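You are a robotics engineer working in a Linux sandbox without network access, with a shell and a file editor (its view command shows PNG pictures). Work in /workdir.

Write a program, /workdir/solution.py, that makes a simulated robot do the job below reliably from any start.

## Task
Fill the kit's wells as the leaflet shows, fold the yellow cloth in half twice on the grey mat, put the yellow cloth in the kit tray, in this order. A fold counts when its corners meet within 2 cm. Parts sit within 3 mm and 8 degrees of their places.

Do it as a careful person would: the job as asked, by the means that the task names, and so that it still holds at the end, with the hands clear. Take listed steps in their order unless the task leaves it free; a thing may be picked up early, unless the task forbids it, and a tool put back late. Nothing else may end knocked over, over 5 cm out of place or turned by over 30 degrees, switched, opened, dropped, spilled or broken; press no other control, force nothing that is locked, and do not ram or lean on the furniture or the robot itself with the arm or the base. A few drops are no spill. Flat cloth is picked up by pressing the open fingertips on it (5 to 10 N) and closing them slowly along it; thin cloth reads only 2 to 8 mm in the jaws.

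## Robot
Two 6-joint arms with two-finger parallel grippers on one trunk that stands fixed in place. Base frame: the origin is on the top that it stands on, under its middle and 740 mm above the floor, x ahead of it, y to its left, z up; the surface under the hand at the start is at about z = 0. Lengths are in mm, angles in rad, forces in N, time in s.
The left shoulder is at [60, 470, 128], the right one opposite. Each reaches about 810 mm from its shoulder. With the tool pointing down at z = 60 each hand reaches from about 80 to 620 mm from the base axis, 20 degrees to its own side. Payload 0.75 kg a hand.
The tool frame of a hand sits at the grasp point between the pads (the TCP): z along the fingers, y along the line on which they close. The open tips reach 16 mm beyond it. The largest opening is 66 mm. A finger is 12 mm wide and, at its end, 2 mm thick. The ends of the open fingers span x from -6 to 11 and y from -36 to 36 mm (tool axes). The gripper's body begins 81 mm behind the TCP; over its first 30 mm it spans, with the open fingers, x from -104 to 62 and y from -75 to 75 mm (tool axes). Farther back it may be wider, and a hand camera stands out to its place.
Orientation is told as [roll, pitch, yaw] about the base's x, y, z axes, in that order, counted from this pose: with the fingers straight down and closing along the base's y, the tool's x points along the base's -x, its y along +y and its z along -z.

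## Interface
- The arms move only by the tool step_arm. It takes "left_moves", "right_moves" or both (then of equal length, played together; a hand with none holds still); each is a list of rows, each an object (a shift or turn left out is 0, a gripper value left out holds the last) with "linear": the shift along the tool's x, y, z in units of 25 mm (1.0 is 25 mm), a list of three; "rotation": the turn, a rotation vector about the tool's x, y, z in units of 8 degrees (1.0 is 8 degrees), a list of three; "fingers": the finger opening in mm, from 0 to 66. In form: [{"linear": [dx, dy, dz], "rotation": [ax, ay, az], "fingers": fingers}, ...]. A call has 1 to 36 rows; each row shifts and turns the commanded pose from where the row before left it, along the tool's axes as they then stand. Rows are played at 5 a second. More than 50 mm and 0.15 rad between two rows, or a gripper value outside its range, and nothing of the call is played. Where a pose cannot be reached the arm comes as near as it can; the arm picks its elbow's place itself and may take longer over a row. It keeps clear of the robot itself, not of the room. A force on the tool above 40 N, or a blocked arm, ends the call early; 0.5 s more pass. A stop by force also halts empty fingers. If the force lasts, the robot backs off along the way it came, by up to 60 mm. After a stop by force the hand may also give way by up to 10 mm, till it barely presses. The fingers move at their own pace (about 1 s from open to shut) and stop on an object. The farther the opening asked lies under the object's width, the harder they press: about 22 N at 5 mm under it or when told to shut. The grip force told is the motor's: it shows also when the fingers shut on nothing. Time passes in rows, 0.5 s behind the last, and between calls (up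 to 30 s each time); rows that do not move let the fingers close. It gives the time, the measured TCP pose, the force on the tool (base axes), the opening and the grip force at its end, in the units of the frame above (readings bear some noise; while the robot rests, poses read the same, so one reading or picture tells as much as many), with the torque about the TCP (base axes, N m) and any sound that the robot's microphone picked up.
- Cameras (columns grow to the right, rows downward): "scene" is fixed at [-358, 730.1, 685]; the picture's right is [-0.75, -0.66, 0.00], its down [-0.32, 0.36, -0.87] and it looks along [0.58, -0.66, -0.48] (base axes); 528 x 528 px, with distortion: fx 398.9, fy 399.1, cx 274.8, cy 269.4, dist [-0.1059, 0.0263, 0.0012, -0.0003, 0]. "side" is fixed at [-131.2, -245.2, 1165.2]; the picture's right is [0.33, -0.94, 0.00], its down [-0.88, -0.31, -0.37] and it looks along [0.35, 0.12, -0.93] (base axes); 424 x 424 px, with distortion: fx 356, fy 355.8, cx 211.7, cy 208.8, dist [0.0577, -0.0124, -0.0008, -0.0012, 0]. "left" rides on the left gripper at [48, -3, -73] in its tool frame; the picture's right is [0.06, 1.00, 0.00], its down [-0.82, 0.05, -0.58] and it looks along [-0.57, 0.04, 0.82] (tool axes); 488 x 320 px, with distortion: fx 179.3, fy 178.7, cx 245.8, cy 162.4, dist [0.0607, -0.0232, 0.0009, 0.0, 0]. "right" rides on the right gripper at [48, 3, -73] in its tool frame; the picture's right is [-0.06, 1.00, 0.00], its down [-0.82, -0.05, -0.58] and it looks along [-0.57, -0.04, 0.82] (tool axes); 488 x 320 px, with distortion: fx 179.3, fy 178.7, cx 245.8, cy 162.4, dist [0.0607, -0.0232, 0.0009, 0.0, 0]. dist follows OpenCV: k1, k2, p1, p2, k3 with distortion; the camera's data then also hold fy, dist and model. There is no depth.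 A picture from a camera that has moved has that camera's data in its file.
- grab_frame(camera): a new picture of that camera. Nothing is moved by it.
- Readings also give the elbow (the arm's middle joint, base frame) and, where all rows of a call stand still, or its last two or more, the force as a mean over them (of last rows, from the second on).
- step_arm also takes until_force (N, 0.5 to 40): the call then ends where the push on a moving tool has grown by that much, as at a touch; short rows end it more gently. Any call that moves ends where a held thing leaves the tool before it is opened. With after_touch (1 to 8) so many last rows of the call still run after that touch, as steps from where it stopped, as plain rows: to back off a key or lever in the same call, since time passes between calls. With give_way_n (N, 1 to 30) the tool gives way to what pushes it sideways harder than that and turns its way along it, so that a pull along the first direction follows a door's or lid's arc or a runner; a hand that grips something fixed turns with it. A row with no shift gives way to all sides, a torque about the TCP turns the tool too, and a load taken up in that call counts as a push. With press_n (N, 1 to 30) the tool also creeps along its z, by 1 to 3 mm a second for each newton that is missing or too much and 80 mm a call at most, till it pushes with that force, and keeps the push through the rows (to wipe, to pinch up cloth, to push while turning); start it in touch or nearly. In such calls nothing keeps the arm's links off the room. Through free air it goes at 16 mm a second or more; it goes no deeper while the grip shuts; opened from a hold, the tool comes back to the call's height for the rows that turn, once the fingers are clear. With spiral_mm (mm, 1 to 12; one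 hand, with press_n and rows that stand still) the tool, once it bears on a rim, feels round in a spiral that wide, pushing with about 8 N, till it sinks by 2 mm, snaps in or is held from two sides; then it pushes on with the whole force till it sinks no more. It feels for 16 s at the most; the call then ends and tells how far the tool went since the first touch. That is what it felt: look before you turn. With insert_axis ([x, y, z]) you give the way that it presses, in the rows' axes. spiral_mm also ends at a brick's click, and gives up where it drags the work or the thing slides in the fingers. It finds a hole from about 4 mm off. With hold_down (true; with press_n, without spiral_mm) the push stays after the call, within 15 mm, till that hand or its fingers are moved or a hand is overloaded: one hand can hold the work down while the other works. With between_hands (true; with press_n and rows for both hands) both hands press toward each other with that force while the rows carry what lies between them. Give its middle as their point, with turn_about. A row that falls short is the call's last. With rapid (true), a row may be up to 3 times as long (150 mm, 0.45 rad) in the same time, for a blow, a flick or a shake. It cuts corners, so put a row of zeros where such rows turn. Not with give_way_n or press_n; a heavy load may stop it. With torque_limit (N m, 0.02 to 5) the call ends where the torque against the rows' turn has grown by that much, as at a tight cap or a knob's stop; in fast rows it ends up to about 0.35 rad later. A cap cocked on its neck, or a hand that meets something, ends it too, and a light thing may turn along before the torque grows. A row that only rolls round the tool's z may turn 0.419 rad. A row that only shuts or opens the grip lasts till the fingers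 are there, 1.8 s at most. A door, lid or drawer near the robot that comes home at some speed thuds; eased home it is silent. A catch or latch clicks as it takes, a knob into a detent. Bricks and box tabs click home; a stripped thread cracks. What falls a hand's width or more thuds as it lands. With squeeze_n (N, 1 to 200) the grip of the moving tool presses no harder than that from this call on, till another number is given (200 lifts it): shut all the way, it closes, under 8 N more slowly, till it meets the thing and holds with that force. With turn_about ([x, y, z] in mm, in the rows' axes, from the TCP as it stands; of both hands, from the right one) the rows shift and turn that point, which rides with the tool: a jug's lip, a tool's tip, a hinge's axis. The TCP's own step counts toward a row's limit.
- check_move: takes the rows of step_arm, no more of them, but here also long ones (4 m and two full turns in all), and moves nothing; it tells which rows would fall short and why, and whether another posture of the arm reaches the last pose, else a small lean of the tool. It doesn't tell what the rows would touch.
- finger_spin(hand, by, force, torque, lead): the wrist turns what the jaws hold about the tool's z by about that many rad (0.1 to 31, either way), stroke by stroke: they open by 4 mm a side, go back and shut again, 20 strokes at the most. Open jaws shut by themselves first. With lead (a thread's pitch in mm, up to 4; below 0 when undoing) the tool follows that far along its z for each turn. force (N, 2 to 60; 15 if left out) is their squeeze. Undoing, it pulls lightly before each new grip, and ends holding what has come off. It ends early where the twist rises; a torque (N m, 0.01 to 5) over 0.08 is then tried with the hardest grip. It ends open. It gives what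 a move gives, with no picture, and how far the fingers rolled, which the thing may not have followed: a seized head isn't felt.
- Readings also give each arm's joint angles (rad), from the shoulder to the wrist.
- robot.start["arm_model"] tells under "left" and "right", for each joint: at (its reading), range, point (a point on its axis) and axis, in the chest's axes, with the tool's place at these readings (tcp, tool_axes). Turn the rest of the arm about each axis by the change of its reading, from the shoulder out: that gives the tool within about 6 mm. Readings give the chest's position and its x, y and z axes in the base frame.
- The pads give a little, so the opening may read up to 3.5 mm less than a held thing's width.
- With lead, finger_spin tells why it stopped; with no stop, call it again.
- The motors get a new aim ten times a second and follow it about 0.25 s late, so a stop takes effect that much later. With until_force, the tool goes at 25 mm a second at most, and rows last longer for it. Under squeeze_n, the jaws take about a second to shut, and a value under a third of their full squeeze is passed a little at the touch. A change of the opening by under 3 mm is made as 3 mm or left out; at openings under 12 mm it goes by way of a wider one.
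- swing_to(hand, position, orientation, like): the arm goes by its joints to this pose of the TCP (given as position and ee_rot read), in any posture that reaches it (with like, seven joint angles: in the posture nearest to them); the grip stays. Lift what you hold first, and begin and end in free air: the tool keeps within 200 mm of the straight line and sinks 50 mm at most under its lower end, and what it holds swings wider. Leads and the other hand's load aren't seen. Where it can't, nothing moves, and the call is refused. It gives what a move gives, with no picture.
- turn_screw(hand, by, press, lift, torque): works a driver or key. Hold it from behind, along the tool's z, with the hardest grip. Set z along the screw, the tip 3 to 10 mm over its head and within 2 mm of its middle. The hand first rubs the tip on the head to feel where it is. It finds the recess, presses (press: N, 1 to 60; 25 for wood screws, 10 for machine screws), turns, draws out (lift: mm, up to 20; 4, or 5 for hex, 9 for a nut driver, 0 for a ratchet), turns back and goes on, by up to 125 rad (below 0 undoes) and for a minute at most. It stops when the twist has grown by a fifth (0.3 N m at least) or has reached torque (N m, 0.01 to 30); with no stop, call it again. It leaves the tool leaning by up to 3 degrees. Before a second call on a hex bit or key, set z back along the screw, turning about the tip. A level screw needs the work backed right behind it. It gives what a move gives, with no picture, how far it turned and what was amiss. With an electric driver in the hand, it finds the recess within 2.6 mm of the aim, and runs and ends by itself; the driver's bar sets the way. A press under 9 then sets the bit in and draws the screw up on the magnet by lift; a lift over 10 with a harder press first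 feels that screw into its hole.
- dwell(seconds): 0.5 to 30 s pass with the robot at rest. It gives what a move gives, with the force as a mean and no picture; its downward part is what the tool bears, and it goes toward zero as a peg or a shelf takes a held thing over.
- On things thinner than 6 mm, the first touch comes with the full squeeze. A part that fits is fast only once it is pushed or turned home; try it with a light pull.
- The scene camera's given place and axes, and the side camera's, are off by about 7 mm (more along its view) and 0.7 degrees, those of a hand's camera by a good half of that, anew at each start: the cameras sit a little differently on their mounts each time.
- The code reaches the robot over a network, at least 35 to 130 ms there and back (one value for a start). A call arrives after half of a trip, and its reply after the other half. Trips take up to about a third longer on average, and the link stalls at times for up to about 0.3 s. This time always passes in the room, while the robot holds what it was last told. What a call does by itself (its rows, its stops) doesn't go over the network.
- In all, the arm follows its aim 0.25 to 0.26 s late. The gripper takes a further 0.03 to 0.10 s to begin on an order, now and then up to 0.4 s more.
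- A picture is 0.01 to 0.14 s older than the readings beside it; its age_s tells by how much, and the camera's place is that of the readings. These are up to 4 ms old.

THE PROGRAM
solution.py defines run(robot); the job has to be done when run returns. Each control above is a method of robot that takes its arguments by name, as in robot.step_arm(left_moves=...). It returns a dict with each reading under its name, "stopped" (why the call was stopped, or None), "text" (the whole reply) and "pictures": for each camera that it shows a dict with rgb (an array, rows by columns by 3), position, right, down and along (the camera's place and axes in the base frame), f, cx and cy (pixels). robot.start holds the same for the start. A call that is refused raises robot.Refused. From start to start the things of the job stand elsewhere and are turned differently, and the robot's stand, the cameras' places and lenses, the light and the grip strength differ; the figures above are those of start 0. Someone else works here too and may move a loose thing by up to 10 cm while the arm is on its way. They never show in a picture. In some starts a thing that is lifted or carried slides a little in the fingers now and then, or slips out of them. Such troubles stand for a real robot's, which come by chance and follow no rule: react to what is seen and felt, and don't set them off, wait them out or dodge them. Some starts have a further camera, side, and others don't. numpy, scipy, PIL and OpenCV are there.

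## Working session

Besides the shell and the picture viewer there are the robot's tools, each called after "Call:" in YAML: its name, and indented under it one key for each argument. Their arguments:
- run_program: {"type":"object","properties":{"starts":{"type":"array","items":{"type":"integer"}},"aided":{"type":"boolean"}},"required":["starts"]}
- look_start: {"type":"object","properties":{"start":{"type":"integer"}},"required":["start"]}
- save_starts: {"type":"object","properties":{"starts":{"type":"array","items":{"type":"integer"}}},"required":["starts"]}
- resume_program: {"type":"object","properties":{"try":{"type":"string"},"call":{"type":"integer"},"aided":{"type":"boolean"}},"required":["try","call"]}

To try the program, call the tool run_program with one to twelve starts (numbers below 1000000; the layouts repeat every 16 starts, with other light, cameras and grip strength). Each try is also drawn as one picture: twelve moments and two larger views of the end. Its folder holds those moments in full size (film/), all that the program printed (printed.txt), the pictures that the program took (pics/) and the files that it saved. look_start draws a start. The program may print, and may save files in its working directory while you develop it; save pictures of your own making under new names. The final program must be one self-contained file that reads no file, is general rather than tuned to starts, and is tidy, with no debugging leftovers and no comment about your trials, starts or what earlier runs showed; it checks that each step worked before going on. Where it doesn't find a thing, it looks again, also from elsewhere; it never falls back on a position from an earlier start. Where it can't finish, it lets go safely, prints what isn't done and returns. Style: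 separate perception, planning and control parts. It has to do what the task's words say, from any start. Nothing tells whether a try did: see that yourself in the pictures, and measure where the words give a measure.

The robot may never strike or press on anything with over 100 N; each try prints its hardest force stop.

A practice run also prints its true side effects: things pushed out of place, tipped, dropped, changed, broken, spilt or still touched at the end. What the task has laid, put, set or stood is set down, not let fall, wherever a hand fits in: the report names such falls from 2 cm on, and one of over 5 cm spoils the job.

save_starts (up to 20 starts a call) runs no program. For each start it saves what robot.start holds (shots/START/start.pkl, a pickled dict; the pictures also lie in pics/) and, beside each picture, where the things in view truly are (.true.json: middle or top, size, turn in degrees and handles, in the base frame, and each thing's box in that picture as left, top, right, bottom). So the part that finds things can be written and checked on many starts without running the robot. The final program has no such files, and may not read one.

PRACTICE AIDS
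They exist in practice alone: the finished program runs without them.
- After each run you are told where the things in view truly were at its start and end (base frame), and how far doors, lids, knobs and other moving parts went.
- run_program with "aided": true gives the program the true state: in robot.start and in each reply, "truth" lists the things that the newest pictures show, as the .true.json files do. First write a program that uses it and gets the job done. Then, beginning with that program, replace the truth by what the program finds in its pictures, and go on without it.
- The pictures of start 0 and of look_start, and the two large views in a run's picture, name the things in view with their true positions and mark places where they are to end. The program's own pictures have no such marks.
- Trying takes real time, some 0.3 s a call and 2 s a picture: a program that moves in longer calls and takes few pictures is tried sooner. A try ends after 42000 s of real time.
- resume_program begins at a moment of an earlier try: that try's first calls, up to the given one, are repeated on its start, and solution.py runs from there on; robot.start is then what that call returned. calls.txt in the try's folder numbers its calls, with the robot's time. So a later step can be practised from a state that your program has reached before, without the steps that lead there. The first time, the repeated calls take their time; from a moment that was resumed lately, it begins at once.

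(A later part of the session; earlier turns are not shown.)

```bash
cd /workdir && cat src/10_geometry.py src/20_parts.py src/50_paths.py
```

```text
"""Fill the cleaning kit's wells, fold the yellow cloth twice and lay it in the kit tray.

The file has five parts: geometry and the known shapes, perception, planning, control, and the job
that ties them together.  Lengths are in mm, angles in rad unless a name says otherwise.
"""
import copy
import itertools
from dataclasses import dataclass, field

import cv2
import numpy as np
from scipy.ndimage import gaussian_filter1d, map_coordinates, minimum_filter1d
from scipy.spatial import cKDTree
from scipy.spatial.transform import Rotation

# ======================================================================================
# Geometry and known shapes
# ======================================================================================

X, Y, Z = np.eye(3)
DEG = np.pi / 180
POINTING_DOWN = np.diag([-1.0, 1.0, -1.0])


class Unfinished(Exception):
    """A step of the job could not be done."""


class Hindered(Unfinished):
    """A move could not be made as planned; another may do."""


def rotation(vector):
    return cv2.Rodrigues(np.asarray(vector, float))[0]


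def rotation_vector(matrix):
    return Rotation.from_matrix(matrix).as_rotvec()


def norm(vectors):
    return np.linalg.norm(vectors, axis=-1)


def unit(vectors):
    vectors = np.asarray(vectors, float)
    return vectors / np.maximum(norm(vectors), 1e-9)[..., None]


def wrap(angle):
    return (angle + np.pi) % (2 * np.pi) - np.pi


def heading(angle):
    """Level unit vectors at these angles from the x axis."""
    return np.stack([np.cos(angle), np.sin(angle), np.zeros_like(angle, float)], -1)


def bearing(vector):
    return np.arctan2(vector[1], vector[0])


def at_height(point, z):
    return np.array([point[0], point[1], z], float)


def grid(*axes):
    return np.array(list(itertools.product(*axes)), float)


class Pose:
    """A rigid placement; calling it maps points from its own frame to the outer one."""

    def __init__(self, p=(0, 0, 0), R=np.eye(3)):
        self.p, self.R = np.array(p, float), np.array(R, float)

    def __call__(self, points):
        return np.asarray(points, float) @ self.R.T + self.p

    def __mul__(self, other):
        return Pose(self(other.p), self.R @ other.R)

    def inverse(self):
        return Pose(-self.R.T @ self.p, self.R.T)

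    def shifted(self, shift):
        return Pose(self.p + shift, self.R)

    def nudged(self, twist):
        """Shifted by twist[:3] and turned about its own origin by twist[3:]."""
        return Pose(self.p + twist[:3], rotation(twist[3:]) @ self.R)

    @property
    def yaw(self):
        return bearing(self.R[:, 0])

    @property
    def facing(self):
        """The yaw of a tool pose: the way that the hand's camera looks."""
        return wrap(bearing(self.R[:, 1]) - np.pi / 2)


def placed(x, y, yaw):
    """The pose of a thing that stands on the table."""
    return Pose([x, y, 0], rotation(yaw * Z))


def tool_pose(position, yaw, pitch=0.0, roll=0.0):
    """A tool pose; with no pitch and roll the fingers point down, and the camera looks along yaw."""
    return Pose(position, Rotation.from_euler("xyz", [roll, pitch, yaw]).as_matrix() @ POINTING_DOWN)


def robust_fit(residuals, start, prior, spread, scale, rounds=5):
    """Gauss-Newton fit that plays down residuals beyond scale; prior and spread hold each unknown."""
    x = np.array(start, float)
    for _ in range(rounds):
        r = residuals(x)
        jacobian = np.array([residuals(x + step) - r for step in np.diag(spread * 1e-3)]).T * 1e3
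        weight = 1 / (scale ** 2 + r ** 2) / 4
        hessian = jacobian.T @ (jacobian * weight[:, None]) + np.eye(len(x))
        x = x - spread * np.linalg.solve(hessian, jacobian.T @ (weight * r) + (x - prior) / spread)
    return x


class Arm:
    """Kinematics of one arm, and the errors by which its true pose differs from the one read.

    The errors are six joint offsets, two bends under the arm's weight, the shift and tilt of its
    foot and the shift and turn of the hand's camera.
    """

    ERROR_SPREAD = np.r_[np.array([1.5, 1, 1, 3, 2, 3, 0.5, 0.5]) * DEG, 3, 3, 2, 0.2 * DEG, 0.2 * DEG,
                         4, 4, 4, np.full(3, 0.4 * DEG)]

    def __init__(self, model, chest):
        joints = [0, 1, 3, 4, 5, 6]
        shoulder, elbow, wrist = np.array(model["point"])[[1, 3, 5]]
        self.shoulder = shoulder + chest
        self.upper, self.fore = norm(elbow - shoulder), norm(wrist - elbow)
        self.hand = norm(model["tcp"] - wrist)
        outward = np.cross(model["axis"][1], Z)
        self.bend = np.arctan2((elbow - shoulder) @ outward, (elbow - shoulder)[2]) - model["at"][1]
        self.limits = np.array(model["range"])[joints]
        self.errors = np.zeros(len(self.ERROR_SPREAD))
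        self.mount = None

    def elbow_and_wrist(self, q):
        outward = heading(q[0])
        upper, fore = q[1] + self.bend, q[1] + q[2]
        elbow = self.shoulder + self.upper * (np.sin(upper) * outward + np.cos(upper) * Z)
        return elbow, elbow + self.fore * (np.sin(fore) * outward + np.cos(fore) * Z)

    def read_pose(self, q):
        """The tool pose that the robot tells at these joint angles."""
        R = (rotation(q[0] * Z) @ rotation((q[1] + q[2]) * Y)
             @ rotation(q[3] * Z) @ rotation(q[4] * Y) @ rotation(q[5] * Z))
        return Pose(self.elbow_and_wrist(q)[1] + self.hand * R[:, 2], R)

    def read_joints(self, pose):
        """Inverse of read_pose, elbow up and wrist bent down; the arm is stretched if too short."""
        wrist = pose.p - self.hand * pose.R[:, 2] - self.shoulder
        reach = norm(wrist)
        cosines = np.array([self.upper ** 2 + reach ** 2 - self.fore ** 2, self.fore ** 2 + reach ** 2 - self.upper ** 2])
        raised, lowered = np.arccos(np.clip(cosines / (2 * reach * np.array([self.upper, self.fore])), -1, 1))
        waist, slope = bearing(wrist), np.arccos(wrist[2] / reach)
        shoulder, fore = slope - raised - self.bend, slope + lowered
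        W = (rotation(waist * Z) @ rotation(fore * Y)).T @ pose.R
        return np.array([waist, shoulder, fore - shoulder, np.arctan2(W[1, 2], W[0, 2]),
                         np.arccos(np.clip(W[2, 2], -1, 1)), np.arctan2(W[2, 1], -W[2, 0])])

    def levers(self, q):
        """How far the arm's weight hangs out from the shoulder and from the elbow, about 0 to 1."""
        fore = np.sin(q[1] + q[2])
        return np.array([0.6 * np.sin(q[1] + self.bend) + 0.4 * fore, fore])

    def joint_errors(self, q, errors):
        return errors[:6] + np.r_[0, errors[6:8] * (self.levers(q) - [0.5, 0.9]), 0, 0, 0]

    def foot_error(self, errors):
        tilt = rotation([errors[11], errors[12], 0])
        return Pose(errors[8:11] + self.shoulder - tilt @ self.shoulder, tilt)

    def true_pose(self, q, errors=None):
        errors = self.errors if errors is None else errors
        return self.foot_error(errors) * self.read_pose(q + self.joint_errors(q, errors))

    def true_mount(self, errors=None):
        """The hand camera's pose in the tool frame."""
        return self.mount.nudged((self.errors if errors is None else errors)[13:])

    def joints(self, pose):
        """The joint readings at which the tool truly has this pose."""
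        q = self.read_joints(self.foot_error(self.errors).inverse() * pose)
        return q - self.joint_errors(q, self.errors)

    def margin(self, q):
        """The least angle left to a joint's end, a stretched elbow or a straight wrist."""
        return min((q - self.limits[:, 0]).min(), (self.limits[:, 1] - q).min(),
                   q[2] - self.bend - 0.2, q[4] - 0.2, 2.0 - abs(q[3]))

    def within_reach(self, q):
        return np.clip(q, np.maximum(self.limits[:, 0] + 0.02, [-9, -9, self.bend + 0.1, -9, -9, -9]), self.limits[:, 1] - 0.02)

    def surfaces(self, q, body):
        """Points on the forearm and those of body, given in the tool frame: where they truly are, and where the robot takes them to be."""
        elbow, wrist = self.elbow_and_wrist(q)
        side = np.cross(Z, heading(q[0]))
        under = unit(np.cross(wrist - elbow, side))
        forearm = np.linspace(elbow, wrist, 14)[:, None] + 35 * np.array([side, -side, under, -under])
        return np.array([np.r_[pose(body), forearm.reshape(-1, 3)] for pose in (self.true_pose(q), self.read_pose(q))])


# A finger's cross-sections in the tool frame: z, least x, greatest x, thickness beyond the opening.
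FINGER_SECTIONS = [(16, -1, 9, 2), (-10, -10, 17, 12), (-40, -20, 34, 24), (-70, -20, 30, 24)]
# A finger as the hand's camera sees it: two convex pieces, with y counted from the opening.
FINGER_PIECES = np.array([[(9.3, 0, 16.3), (-1, 0, 16.3), (9.3, 2, 16.3), (15, 11, -10), (17.5, 17, -27), (-25, 5, -60), (0, 30, -55)],
                          [(17, 14, -20), (17.5, 17, -27), (20, 30, -36), (17, 60, -40), (-20, 110, -58), (-25, 5, -60), (0, 5, -20)]])
TIP = np.array([4.0, 0.0, 16.0])
PAD = np.array([4.0, 0.0, 10.0])
FULL_GAP = 66.0

TRAY_RIM = np.array([133.4, 127.8, 30.4])
TRAY_FOOT = np.array([130.2, 126.1, 5.0])
TRAY_INSIDE = np.array([129.2, 123.5])
TRAY_FLOOR = 4.0
FOAM_FRONT, FOAM_TOP = 65.7, 28.5
WELLS_X = 100.5
MAT_HALF = np.array([310.0, 460.0, 0.0])
LEAFLET_HALF = np.array([96.5, 210.0, 0.0])
LEAFLET_HEIGHT = 265.0
CLOTH_SIDE = 300.0


def hand_points(gap):
    """Points on those faces of a hand that can meet something, in the tool frame."""
    sections = np.array(FINGER_SECTIONS[::-1], float)
    fingers = []
    for z in (16, 7, -2, -11, -21, -32, -44, -57):
        low, high, thick = (np.interp(z, sections[:, 0], column) for column in sections.T[1:])
        sides = gap / 2 + np.linspace(0, thick, 2 + int(thick / 13))
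        fingers.append(grid(np.linspace(low, high, 2 + int((high - low) / 13)), np.r_[sides, -sides], [z]))
    wrist = [48 * heading(np.arange(12) * np.pi / 6) + z * Z for z in (-125, -160, -195, -230)]
    return np.concatenate(fingers + wrist + [grid(np.linspace(-22, 28, 5), np.linspace(-78, 78, 13), [-72]),
                                             grid([40, 52, 64], [-18, -6, 6, 18], [-68]),
                                             grid(np.linspace(-112, -36, 7), np.linspace(-33, 33, 6), [-85]),
                                             grid([-112, 66], [-30, 0, 30], [-115, -145])])


@dataclass(eq=False)
class Part:
    """A round part of the kit and its well.

    The profile runs from the foot up: height, radius, and the colour of the band below that height.
    The mark is the colour by which the part is found.
    """
    name: str
    well_y: float
    well_radius: float
    grip_height: float
    mark: str
    profile: list

    def __post_init__(self):
        self.heights, self.radii = np.array([ring[:2] for ring in self.profile], float).T
        self.height, self.radius = self.heights[-1], self.radii.max()
        self.well = Pose([WELLS_X, self.well_y, TRAY_FLOOR])

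    def radius_at(self, z):
        return np.interp(z, self.heights, self.radii, left=0, right=0)

    def colour_at(self, z):
        return self.profile[np.clip(np.searchsorted(self.heights, z), 1, len(self.profile) - 1)][2]

    def rings(self, heights, spokes=12, beyond=0.0):
        """Points round the part at these heights, on its surface or so far beyond it."""
        z, angle = grid(heights, np.arange(spokes) * 2 * np.pi / spokes).T
        return (self.radius_at(z)[:, None] + beyond) * heading(angle) + z[:, None] * Z

    def is_clear(self, points, eye, reaches, room):
        """Whether the line from each point toward the eye stays that much outside the part at these reaches."""
        line = points[:, None] + unit(eye - points)[:, None] * reaches[:, None]
        inside = (line[..., 2] > 0) & (line[..., 2] < self.height)
        return ~(inside & (norm(line[..., :2]) < self.radius_at(line[..., 2]) + room)).any(1)


# In the order of the leaflet's steps.
PARTS = [
    Part("swab tube", -57.6, 13.73, 62, "purple",
         [(0, 12.1, "pale"), (1, 13.1, "pale"), (71.7, 13.1, "pale"), (83.5, 13.1, "purple")]),
    Part("air blower", -9.6, 19.85, 38, "black",
         [(0, 16.1, "black"), (3.5, 17, "black"), (7.5, 17.9, "black"), (12.3, 18.7, "black"), (18, 19.1, "black"),
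          (23.6, 19.2, "black"), (29.3, 18.8, "black"), (35, 18, "black"), (40.7, 16.6, "black"), (45.4, 15, "black"),
          (50.2, 12.7, "black"), (54, 10.1, "black"), (57.8, 6.1, "black"), (65.5, 6.1, "steel"), (69.5, 3, "steel"),
          (97.3, 1.5, "steel")]),
    Part("dust brush", -99.4, 11.16, 41, "red",
         [(0, 9, "red"), (1, 10, "red"), (37.6, 10, "red"), (50.4, 9.5, "steel"), (69, 11.7, "black")]),
    Part("spray bottle", 98.6, 17.28, 52, "green",
         [(0, 15.6, "pale"), (1, 16.6, "pale"), (65.3, 16.6, "pale"), (76.7, 10.5, "pale"), (99.5, 10.5, "green")]),
    Part("putty jar", 45.4, 22.95, 37, "orange",
         [(0, 21, "rust"), (1, 22, "rust"), (8.6, 22, "rust"), (30, 22, "pale"), (44.7, 22, "orange")]),
]


# ======================================================================================
# Planning: paths
# ======================================================================================

def between(arm, start, end):
    """A function that gives the poses on the straight way from start (0) to end (1), and the turn on it.

    The tool spins about its own axis the way round that the wrist allows.
    """
    swing = np.cross(start.R[:, 2], end.R[:, 2])
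    swing = unit(swing) * np.arctan2(norm(swing), start.R[:, 2] @ end.R[:, 2])
    spin = rotation_vector((rotation(swing) @ start.R).T @ end.R)[2]
    first, last = arm.joints(start), arm.joints(end)
    allowed = (last[5] - first[5]) - (last[0] - first[0])
    spin += 2 * np.pi * np.round((allowed - spin) / (2 * np.pi))

    def pose(share):
        return Pose(start.p + share * (end.p - start.p), rotation(share * swing) @ start.R @ rotation(share * spin * Z))
    return pose, np.hypot(norm(swing), spin)


def nearest_on_path(poses, point):
    """The pose on the lines through these poses that lies nearest to a point."""
    options = []
    for start, end in zip(poses, poses[1:]):
        line = end.p - start.p
        share = np.clip((point - start.p) @ line / max(line @ line, 1e-9), 0, 1)
        options.append(Pose(start.p + share * line, start.R @ rotation(share * rotation_vector(start.R.T @ end.R))))
    return min(options, key=lambda pose: norm(pose.p - point))


def joint_paths(arms, routes, speed):
    """Joint angles for each row of routes that are passed together, leg by leg, easing in and out."""
    count = max(len(route) for route in routes.values())
    routes = {name: route + route[-1:] * (count - len(route)) for name, route in routes.items()}
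    legs, rows = [], []
    for index in range(count - 1):
        ways = {name: between(arms[name], *route[index:index + 2]) for name, route in routes.items()}
        length = max(norm(route[index + 1].p - route[index].p) for route in routes.values())
        legs.append({name: way[0] for name, way in ways.items()})
        rows.append(max(length / min(speed / 5, 42), max(way[1] for way in ways.values()) / 0.12, 1e-6))
    ends = np.r_[0, np.cumsum(rows)]
    pace = np.ones(int(np.ceil(ends[-1])) + (ends[-1] > 1))
    pace[[0, -1]] = 0.5
    paths = {name: [] for name in routes}
    for time in np.cumsum(pace) / pace.sum() * ends[-1]:
        index = min(np.searchsorted(ends, time) - 1, count - 2)
        for name, path in paths.items():
            path.append(arms[name].joints(legs[index][name]((time - ends[index]) / rows[index])))
    return paths


# ======================================================================================
# Planning: keeping clear of things
# ======================================================================================

# The robot's own mast and arm feet: x, y, radius and height.
ROBOT_FOOTPRINTS = [(0, 0, 51, 42), (0, 0, 45, 120), (-18, 0, 38, 600), (60, 470, 108, 18), (60, -470, 108, 18),
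                    (60, 470, 80, 200), (60, -470, 80, 200)]


def round_things(scene, points, margin, without):
    """Upright cylinders, as x, y, radius and height, that make up the robot and the parts within a margin of the points."""
    discs = list(ROBOT_FOOTPRINTS)
    for part, pose in scene.parts.items():
        if part not in without:
            lean = norm(pose.R[:2, 2])
            for z in np.linspace(part.height, 0, 9):
                radius = max(part.radius_at(z - 8 * (z > 8)), 5)
                discs.append((*pose(z * Z)[:2], radius, pose(z * Z)[2] + lean * radius))
    discs = np.array(discs, float)
    outside = np.maximum(points.min(0)[:2] - discs[:, :2], discs[:, :2] - points.max(0)[:2]).max(1)
    return discs[(outside < discs[:, 2] + margin) & (points[:, 2].min() < discs[:, 3] + margin)]


def needed_lift(scene, points, margin, without=()):
    """How far each set of points has to rise to keep a margin from all on the table."""
    flat = points.reshape(-1, 3)
    top = np.full(len(flat), -float(margin))
    if scene.tray not in without:
        on_tray = (abs(scene.tray.inverse()(flat)[:, :2]) < TRAY_RIM[:2] + margin).all(1)
        top[on_tray] = TRAY_RIM[2]
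    x, y, _ = abs(scene.leaflet.inverse()(flat)).T - (margin + 4)
    top = np.maximum(top, np.where((y < LEAFLET_HALF[1]) & (x < LEAFLET_HALF[0]), LEAFLET_HEIGHT * (1 - np.maximum(x, 0) / LEAFLET_HALF[0]), -margin))
    for x, y, radius, height in round_things(scene, flat, margin, without):
        near = (flat[:, 0] - x) ** 2 + (flat[:, 1] - y) ** 2 < (radius + margin) ** 2
        top[near] = np.maximum(top[near], height)
    return np.maximum(top + margin - flat[:, 2], 0).reshape(points.shape[:-1]).max(-1)


def room_for(scene, points, without=(), most=16.0):
    """The margin, from 0 to most, that each set of points keeps from all on the table; 0 too if it dips into the table."""
    flat = points.reshape(-1, 3)
    z = flat[:, 2]
    room = np.where(z < 0, 0, most)
    if scene.tray not in without:
        x, y, _ = local = scene.tray.inverse()(flat).T
        in_bay = np.min([TRAY_INSIDE[0] + x, FOAM_FRONT - x, TRAY_INSIDE[1] - abs(y)], 0) * (z > TRAY_FLOOR)
        room = np.minimum(room, np.maximum((abs(local.T) - TRAY_RIM).max(1), in_bay))
    x, y, _ = abs(scene.leaflet.inverse()(flat)).T - 4
    slope = LEAFLET_HEIGHT / LEAFLET_HALF[0]
    room = np.minimum(room, np.max([y - LEAFLET_HALF[1], z - LEAFLET_HEIGHT, (z - LEAFLET_HEIGHT + slope * x) / np.hypot(1, slope)], 0))
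    for x, y, radius, height in round_things(scene, flat, most, without):
        room = np.minimum(room, np.maximum(np.hypot(flat[:, 0] - x, flat[:, 1] - y) - radius, z - height))
    return np.maximum(room, 0).reshape(points.shape[:-1]).min(-1)


def room_beside(other, surfaces, most=16.0):
    """The same for the margin of each of an arm's surfaces from the other arm's, both as they are and as the robot takes them."""
    distances = [cKDTree(other[kind]).query(surfaces[..., kind, :, :], distance_upper_bound=most + 15)[0].min(-1) for kind in (0, 1)]
    return np.clip(np.min(distances, 0) - 14, 0, most)


def route_over(arm, scene, start, end, body, margin, without=(), via=None):
    """Poses from above start to above end, as low as the points of body, in the tool frame, can pass."""
    way, turn = between(arm, start, end)
    shares = np.linspace(0, 1, 3 + int(max(norm(end.p - start.p), 100 * turn) / 15))
    bend = np.zeros(3) if via is None else via
    poses = [way(share).shifted(np.sin(np.pi * share) * bend) for share in shares]
    lifts = needed_lift(scene, np.array([pose(body) for pose in poses]), margin, without)
    heights = np.array([pose.p[2] for pose in poses]) + lifts
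    apart = np.maximum(abs(np.arange(len(poses))[:, None] - np.arange(len(poses))) - 2, 0)
    heights = (heights - 18 * apart).max(1)
    return [Pose(at_height(pose.p, z), pose.R) for pose, z in zip(poses, heights)]


def lowest_route(arm, scene, start, end, body, margin, without=()):
    """Of the straight route and some bent ones within reach, the one that stays lowest."""
    aside = unit(np.cross(end.p - start.p, Z))
    routes = [route_over(arm, scene, start, end, body, margin, without, bend * aside) for bend in (0, 25, -25, 50, -50, 85, -85)]

    def cost(route):
        points = np.array([pose.p for pose in route])
        beyond_reach = min(arm.margin(arm.joints(pose)) for pose in route) < 0
        return 1e3 * beyond_reach + points[:, 2].max() + points[:, 2].mean() + 0.1 * norm(np.diff(points, axis=0)).sum()
    return min(routes, key=cost)


def swing_rows(arm, postures):
    """Joint angles for each row of a swing that takes the joints evenly from each posture to the next."""
    rows = []
    for start, end in zip(postures, postures[1:]):
        poses = [arm.read_pose(q) for q in np.linspace(start, end, 13)]
        steps = [first.inverse() * second for first, second in zip(poses, poses[1:])]
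        count = 12 * max(max(norm(step.p) / 42, norm(rotation_vector(step.R)) / 0.12) for step in steps)
        rows += list(np.linspace(start, end, int(count) + 2)[1:])
    return rows


def free_swing(arm, scene, start, end, body, other):
    """The rows of a swing from one posture to another, by way of higher and drawn-back poses if room needs that."""
    def retreat(q, rise, back, ahead):
        pose = arm.true_pose(q)
        return arm.within_reach(arm.joints(pose.shifted(rise * Z + ahead * X + back * unit((arm.shoulder - pose.p) * [1, 1, 0]))))

    def room(rows):
        surfaces = np.array([arm.surfaces(q, body) for q in rows])
        return np.min([room_for(scene, surfaces[:, 0]), room_beside(other, surfaces), surfaces[:, 0, :, 2].min(1) - 30], 0).min()

    enough, best = min(room([start, end]), 14) - 1, (-np.inf, None)
    for first, last in sorted(itertools.product([(0, 0, 0), (70, 0, 0), (70, 90, 0), (160, 0, 0), (160, 160, 0), (60, 40, 120)], repeat=2), key=np.sum):
        rows = swing_rows(arm, [start] + [retreat(q, *way) for q, way in ((start, first), (end, last)) if any(way)] + [end])
        best = max(best, (room(rows), rows), key=lambda option: option[0])
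        if best[0] >= enough:
            break
    if best[0] < min(enough, 3):
        raise Hindered("there is no clear way for a hand")
    return best[1]


# ======================================================================================
# Planning: grasps
# ======================================================================================

YAWS = np.arange(-180, 180, 15) * DEG


def open_gap(part):
    return min(2 * part.radius_at(part.grip_height) + 20, FULL_GAP)


def release_gap(part):
    return max(2 * part.radius_at(part.grip_height), 2 * part.radii[-1]) + 9


def merits(arm, scene, poses, gap, without):
    """How good each tool pose is, by its room and by the arm's ease there and above it; very low if impossible."""
    room = room_for(scene, np.array([pose(hand_points(gap)) for pose in poses]), without)
    joints = np.array([arm.joints(pose) for pose in poses])
    ease = np.array([min(arm.margin(q), arm.margin(arm.joints(pose.shifted(70 * Z)))) for q, pose in zip(joints, poses)])
    return room + 12 * np.minimum(ease, 0.35) - 1e3 * ((room < 2) | (ease < 0.03)), joints


def plan_transfer(arm, scene, part):
    """The best tool pose to grasp a standing part with, and the part's pose in its well that goes with it."""
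    standing, best = scene.parts[part], (-500, None, None)
    for pitch in np.array([0, -12, 12, -25, -38, -50]) * DEG:
        grasps = [tool_pose(standing(part.grip_height * Z), yaw, pitch) * Pose(-PAD) for yaw in YAWS]
        seats = [scene.tray * part.well * placed(0, 0, yaw) for yaw in YAWS]
        hold = tool_pose(part.grip_height * Z, 0, pitch) * Pose(-PAD)
        picking, from_joints = merits(arm, scene, grasps, open_gap(part), [part])
        placing, to_joints = merits(arm, scene, [seat * hold for seat in seats], release_gap(part), [part, scene.tray])
        merit = picking[:, None] + placing - 2 * abs(from_joints[:, 5:] - to_joints[:, 5]) - 10 * abs(pitch) - 0.5 * abs(to_joints[:, 5])
        pick, place = np.unravel_index(merit.argmax(), merit.shape)
        if merit[pick, place] > best[0]:
            best = merit[pick, place], grasps[pick], seats[place]
    if best[1] is None:
        raise Unfinished(f"the hand can't get at the {part.name}")
    return best[1:]


# Spots from which views take in all the table that the right hand works on.
SEARCH_SPOTS = np.array([(380, -380, 0), (320, -60, 0), (150, -220, 0), (260, 120, 0), (330, -540, 0), (520, -330, 0)], float)


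def lookouts(arm, spot):
    """Two tool poses from which the hand's camera sees a spot of the table from different sides."""
    outward, chosen = bearing(spot - arm.shoulder), []
    for turn in (-35 * DEG, 35 * DEG):
        options = [tool_pose(at_height(spot - back * heading(outward + turn * share), 215), outward + turn * share, pitch * DEG)
                   for back, pitch, share in ((30, 5, 1), (90, -10, 1), (160, -25, 0.6), (260, -35, 0.3))]
        chosen += [pose for pose in options if arm.margin(arm.joints(pose)) > 0.08 and norm((pose.p - arm.shoulder)[:2]) > 200][:1]
    return chosen
```

```bash
cd /workdir && cat src/60_control.py src/82_kit.py
```

```text
# ======================================================================================
# Control: moving the hands
# ======================================================================================

ROW_SHIFT, ROW_TURN, MOST_ROWS = 25.0, 8 * DEG, 36
OTHER = {"left": "right", "right": "left"}


class Hand:
    """One arm as it is driven: where it is, and what it has been told.

    The joints stop short of their aim by their friction and hang below it by the arm's weight, so
    the pose that is commanded leads the wanted one by both.
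    """

    PLAY = np.array([4.5, 8, 8, 0.5, 1, 5]) * 1e-3
    GIVE = np.array([0, 2.2, 3.2, 13, 13, 0]) * 1e-6

    def __init__(self, name, start):
        self.name = name
        self.arm = Arm(start["arm_model"][name], np.array(start["chest position"]))
        self.take(start)
        self.arm.mount = self.read.inverse() * View(start["pictures"][name]).read_pose
        self.command = self.read
        self.lead, self.bias = np.zeros(6), np.zeros(6)
        self.aim, self.push = self.joints, 0.0

    def take(self, reply):
        roll, pitch, yaw = reply[self.name + "_ee_rot"]
        self.read = tool_pose(reply[self.name + "_position"], yaw, pitch, roll)
        self.joints = self.arm.read_joints(self.read)
        self.gap = reply[self.name + "_finger_gap"]
        self.force = np.array(reply[self.name + "_wrist_force"])

    @property
    def pose(self):
        """Where the tool truly is."""
        return self.arm.true_pose(self.joints)

    @property
    def goal(self):
        """Where the tool was last meant to be."""
        return self.arm.true_pose(self.aim)

    @property
    def surfaces(self):
        return self.arm.surfaces(self.joints, hand_points(self.gap))

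    def sag(self, q):
        return np.array([0, 0.002 + 0.018 * self.arm.levers(q)[0], 0.010, 0, 0, 0])

    def give(self, q):
        """How far the joints give way to the force with which the fingertips are to push on the table."""
        if not self.push:
            return 0
        heights = np.array([self.arm.read_pose(q + step)(TIP)[2] for step in 1e-3 * np.eye(6)]) - self.arm.read_pose(q)(TIP)[2]
        return self.GIVE * self.push * heights * 1e3

    def row_to(self, q):
        """The row that brings the joints from their last aim to q, or as far toward it as a row can."""
        self.lead = np.clip(self.lead + 5 * (q - self.aim), -self.PLAY, self.PLAY)
        self.aim = q
        step = self.command.inverse() * self.arm.read_pose(self.arm.within_reach(q + self.lead + self.bias - self.sag(q) - self.give(q)))
        shift, turn = step.p, rotation_vector(step.R)
        share = 1 / max(norm(shift) / 49.5, norm(turn) / 0.148, 1)
        self.command = self.command * Pose(share * shift, rotation(share * turn))
        return {"linear": (share * shift / ROW_SHIFT).tolist(), "rotation": (share * turn / ROW_TURN).tolist()}

    def restart(self, command):
        """Goes on from where the joints are, the robot's commanded pose being this one."""
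        self.command, self.aim = command, self.joints
        self.lead, self.bias = np.zeros(6), np.zeros(6)

    def go_on(self):
        """Goes on after the robot has made the pose in which it rests its commanded one."""
        self.command, self.aim, self.bias = self.read, self.joints, self.sag(self.joints)

    def accept(self):
        """Takes the place where the joints have come to rest as their aim, without moving them."""
        self.bias = self.arm.read_joints(self.command) - self.joints - self.lead + self.sag(self.joints)
        self.aim = self.joints


class Driver:
    """Plays paths of true tool poses on the robot and takes pictures."""

    def __init__(self, robot):
        self.robot = robot
        self.hands = {name: Hand(name, robot.start) for name in ("left", "right")}
        self.arms = {name: hand.arm for name, hand in self.hands.items()}
        self.fixed_cameras = [name for name in robot.start["pictures"] if name not in self.hands]

    def take(self, reply):
        for hand in self.hands.values():
            hand.take(reply)
        return reply

    def look(self, camera):
        view = View(self.robot.grab_frame(camera=camera)["pictures"][camera])
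        if camera in self.hands:
            hand = self.hands[camera]
            view.hand, view.gap = camera, hand.gap
            view.joints = hand.arm.read_joints(view.read_pose * hand.arm.mount.inverse())
            view.pose = hand.arm.true_pose(view.joints) * hand.arm.true_mount()
            view.hide_fingers(hand.arm.true_mount())
            view.hide_small(self.hands[OTHER[camera]].surfaces[0], 16)
        return view

    def synchronise(self, name):
        """Makes the commanded pose known again, by a swing to where the hand is."""
        hand = self.hands[name]
        hand.restart(hand.arm.read_pose(hand.arm.within_reach(hand.joints - hand.sag(hand.joints))))
        angles = Rotation.from_matrix(hand.command.R @ POINTING_DOWN).as_euler("xyz")
        try:
            self.take(self.robot.swing_to(hand=name, position=hand.command.p.tolist(), orientation=angles.tolist()))
        except self.robot.Refused:
            LOG("refused sync")

    def play(self, paths, gaps=None, **options):
        """Plays lists of joint angles, one for each row, and gives why that was stopped, if it was.

        gaps gives a hand's opening, or a list of openings for the rows.
        """
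        count = max(len(path) for path in paths.values())
        for first in range(0, count, MOST_ROWS):
            moves, commanded = {}, {}
            for name, path in paths.items():
                hand, rows = self.hands[name], []
                commanded[name] = [hand.command]
                for index in range(first, min(first + MOST_ROWS, count)):
                    rows.append(hand.row_to(path[min(index, len(path) - 1)]))
                    commanded[name].append(hand.command)
                    if gaps and name in gaps:
                        openings = np.atleast_1d(gaps[name])
                        rows[-1]["fingers"] = float(np.clip(openings[min(index, len(openings) - 1)], 0, FULL_GAP))
                moves[name + "_moves"] = rows
            reply = self.take(self.robot.step_arm(**moves, **options))
            stopped = reply["stopped"]
            if stopped or "press_n" in options:
                for name in paths:
                    hand = self.hands[name]
                    if stopped and "on the row's line" in stopped:
                        hand.restart(nearest_on_path(commanded[name], hand.read.p))
                    elif stopped:
                        hand.go_on()
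                    else:
                        hand.restart(hand.read)
                return stopped
            short = [name for name in paths if any(key.startswith(name + " hand out of reach") for key in reply)]
            for name in short:
                LOG("SHORT", [v for k, v in reply.items() if "out of reach" in k])
                self.synchronise(name)
            if short:
                return "out of reach"
        return None

    def move(self, routes, speed=200.0, gaps=None, rest=0, **options):
        """Moves hands together along straight lines through poses, and waits rest rows."""
        routes = {name: [self.hands[name].goal] + (route if isinstance(route, list) else [route]) for name, route in routes.items()}
        paths = joint_paths(self.arms, routes, speed)
        return self.play({name: path + path[-1:] * rest for name, path in paths.items()}, gaps, **options)

    def swing(self, scene, name, pose, gap):
        """Takes a hand that stands free to a pose, keeping clear of all things and of the other arm."""
        hand = self.hands[name]
        rows = free_swing(hand.arm, scene, hand.aim, hand.arm.joints(pose), hand_points(max(gap, hand.gap)), self.hands[OTHER[name]].surfaces)
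        return self.play({name: rows}, {name: gap})

    def settle(self, goals, point=TIP, tolerance=0.6, tries=3, upright=0.3):
        """Corrects hands that stand free near their goals till a point of the tool is within tolerance; its height counts by upright."""
        for _ in range(tries):
            off = {}
            for name, goal in goals.items():
                self.hands[name].accept()
                miss = self.hands[name].pose(point) - goal(point)
                if norm(miss * [1, 1, upright]) > tolerance:
                    off[name] = goal if upright else goal.shifted(np.clip(miss[2], -3, 3) * Z)
            if not off:
                return
            self.move(off, speed=20)

    def grip(self, gaps, **options):
        """Opens or shuts fingers where the hands stand."""
        self.take(self.robot.step_arm(**{name + "_moves": [{"fingers": float(gap)}] for name, gap in gaps.items()}, **options))

    def slide_fingers(self, sides, gap, **options):
        """Opens or shuts hands slowly, moving each so that its finger on one side (1 or -1, along y) stays put, or rises to keep the other up."""
        hands = {name: self.hands[name] for name in sides}
        starts = {name: (hand.goal, hand.gap) for name, hand in hands.items()}

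        def pose_at(name, opening):
            start, first = starts[name]
            shift = sides[name] * (first - opening) / 2 * start.R[:, 1]
            return start.shifted(shift + max(-2 * shift[2], 0) * (opening > first) * Z)

        for _ in range(4):
            ends = {name: np.maximum([hand.gap, gap], 13) for name, hand in hands.items()}
            count = 2 + int(max(np.ptp(pair) for pair in ends.values()) / 5.5)
            openings = {name: np.r_[np.linspace(*ends[name], count)[int(hand.gap > 13):], gap, gap] for name, hand in hands.items()}
            paths = {name: [hand.arm.joints(pose_at(name, opening)) for opening in openings[name]] for name, hand in hands.items()}
            if not self.play(paths, openings, **options):
                return

    def press(self, goals, force):
        """Sets fingertips that stand just above their goals on the table, and pushes them down with a force."""
        self.move(goals, speed=25)
        for name in goals:
            hand = self.hands[name]
            LOG("touch", name, hand.pose(TIP) - goals[name](TIP), hand.force)
            hand.aim, hand.push = hand.arm.joints(hand.goal.shifted(np.clip(hand.pose(TIP)[2] - 1, 0, 3) * Z)), force
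        self.play({name: [self.hands[name].aim] * 2 for name in goals})

    def relax(self):
        for hand in self.hands.values():
            hand.push = 0.0


class Worker:
    """Moves one hand about among the things on the table."""

    def __init__(self, driver, scene, name):
        self.driver, self.scene, self.name = driver, scene, name
        self.hand = driver.hands[name]
        self.load = np.zeros((0, 3))

    def move(self, route, gap=None, **options):
        return self.driver.move({self.name: route}, gaps=None if gap is None else {self.name: gap}, **options)

    def travel(self, goal, gap=None, without=()):
        """Brings the hand over all things to the goal, or as near above it as there is room."""
        body = np.r_[hand_points(gap or self.hand.gap), hand_points(self.hand.gap), self.load]
        route = route_over(self.hand.arm, self.scene, self.hand.goal, goal, body, 14, without)
        if route[0].p[2] > self.hand.goal.p[2] + 3:
            self.move(route[0], speed=120)
        return self.move(route[1:], gap)

    def look_round(self, spots, gap=None, without=()):
        """Views of these spots of the table, each from two sides and from above all parts."""
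        views = []
        for spot in spots:
            for pose in lookouts(self.hand.arm, spot):
                self.travel(pose, gap, without)
                views.append(self.driver.look(self.name))
        return views


# ======================================================================================
# The job: filling the wells
# ======================================================================================

class Kit(Worker):
    """Puts the parts into their wells with the right hand."""

    def __init__(self, driver, scene):
        super().__init__(driver, scene, "right")

    def fill(self, part):
        for _ in range(6):
            grasp, seat = plan_transfer(self.hand.arm, self.scene, part)
            hold = self.pick(part, grasp)
            if hold and self.insert(part, hold, self.scene.tray.inverse() * seat):
                return
            self.find_again(part)
        raise Unfinished(f"the {part.name} is not in its well")

    def find_again(self, part):
        """Looks for a part near where it was, then all over the table."""
        self.load = np.zeros((0, 3))
        last = self.scene.parts.pop(part).p
        self.move(Pose(at_height(self.hand.goal.p, max(self.hand.goal.p[2], 140)), self.hand.goal.R), speed=120)
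        views = []
        for spots in ([last], SEARCH_SPOTS[:2], SEARCH_SPOTS[2:]):
            views += self.look_round(spots, FULL_GAP)
            pose = search_part(views, part, self.scene)
            LOG("again", part.name, pose and pose.p)
            if pose:
                self.scene.parts[part] = pose
                return
        raise Unfinished(f"the {part.name} can't be found")

    def aim_at(self, part, grasp):
        """Looks at the part, and gives the grasp moved to where it stands; None if it is gone."""
        pose = fit_resting_part([self.driver.look("right")], part, self.scene.parts[part])
        if pose is None:
            return None
        shift, self.scene.parts[part] = pose.p - self.scene.parts[part].p, pose
        LOG("aim", part.name, shift)
        return grasp.shifted(shift)

    def pick(self, part, grasp):
        """Grasps a standing part; gives its pose in the tool frame, or None."""
        self.travel(grasp.shifted((part.height - part.grip_height + 20) * Z), open_gap(part))
        grasp = self.aim_at(part, grasp)
        if grasp is None:
            return None
        self.driver.settle({"right": grasp.shifted((self.hand.goal.p[2] - grasp.p[2]) * Z)}, tolerance=2.5)
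        if self.move(grasp, speed=70):
            return None
        grasp = self.aim_at(part, grasp)
        if grasp is None:
            return None
        self.driver.settle({"right": grasp}, tolerance=1.1)
        hold = self.hand.pose.inverse() * placed(*self.scene.parts[part].p[:2], grasp.facing)
        self.driver.grip({"right": 0})
        LOG("gripped", self.hand.gap, hold(part.grip_height * Z))
        if abs(self.hand.gap + 3 - 2 * part.radius_at(part.grip_height)) > 9:
            self.driver.grip({"right": open_gap(part)})
            return None
        return hold.shifted(-hold(part.grip_height * Z)[1] * Y)

    def insert(self, part, hold, seat):
        """Carries the held part to its seat, given in the tray's frame, and lets go there; tells if it is in."""
        driver, scene, hand = self.driver, self.scene, self.hand
        above = seat.shifted((FOAM_TOP + 13 - TRAY_FLOOR) * Z)
        lookout = above.shifted(-66 * X * (part.mark == "black"))
        self.load = hold(part.rings(np.linspace(0, part.height, 6)))
        route = lowest_route(hand.arm, scene, hand.goal.shifted(8 * Z), scene.tray * above * hold.inverse(),
                             np.r_[hand_points(hand.gap), self.load], 10, [part])
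        self.move(route[0], speed=60) or self.move(route[1:] + [scene.tray * lookout * hold.inverse()], speed=130)
        for attempt in range(8):
            scene.parts[part] = hand.pose * hold
            hold = hand.gap > 1.5 and self.line_up(part, hold, above)
            if not hold:
                return False
            self.lower(scene.tray * seat * hold.inverse())
            foot = (scene.tray * seat).inverse()((hand.pose * hold).p)
            LOG("down", foot, hand.force, hand.gap)
            if foot[2] < 6:
                break
            self.move([scene.tray * pose * hold.inverse() for pose in (above, lookout)], speed=40)
        else:
            raise Unfinished("jam")
        driver.grip({"right": release_gap(part)})
        self.load = np.zeros((0, 3))
        scene.parts[part] = scene.tray * seat
        self.move(hand.goal.shifted((part.height - part.grip_height + 22) * Z), speed=100)
        return True

    def line_up(self, part, hold, above):
        """Measures the held part and the tray, and sets the part's foot over its well; gives how it is held."""
        view = self.driver.look("right")
        seen = fit_held_part(view, part, self.hand.pose, hold)
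        if seen is None:
            return None
        LOG("held", seen.p - hold.p, rotation_vector(seen.R @ hold.R.T) / DEG, self.hand.gap)
        hold = seen
        for other, pose in {**self.scene.parts, part: self.hand.pose * hold}.items():
            view.hide(pose(other.rings(other.heights)))
        tray = fit_tray(view, self.scene.tray)
        if tray is None:
            raise Unfinished("no tray")
        LOG("tray", tray.p - self.scene.tray.p)
        self.scene.tray = tray
        goal = tray * above * hold.inverse()
        if norm(goal.p - self.hand.pose.p) > 4:
            self.move(goal, speed=70)
        self.driver.settle({"right": goal}, hold.p, 1.2, 2)
        LOG("lined", self.hand.pose(hold.p) - goal(hold.p))
        return hold

    def lower(self, seated):
        """Lowers the held part into its well, in steps that are each aimed anew till it is at the rim."""
        rim = FOAM_TOP - TRAY_FLOOR
        for height in (rim + 8, rim + 4):
            self.hand.accept()
            self.move(seated.shifted(height * Z), speed=20)
            LOG("step", self.hand.pose(TIP) - seated(TIP))
        self.hand.accept()
        self.move([seated.shifted((rim + 1) * Z), seated.shifted(-6 * Z)], speed=22, until_force=5)
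```

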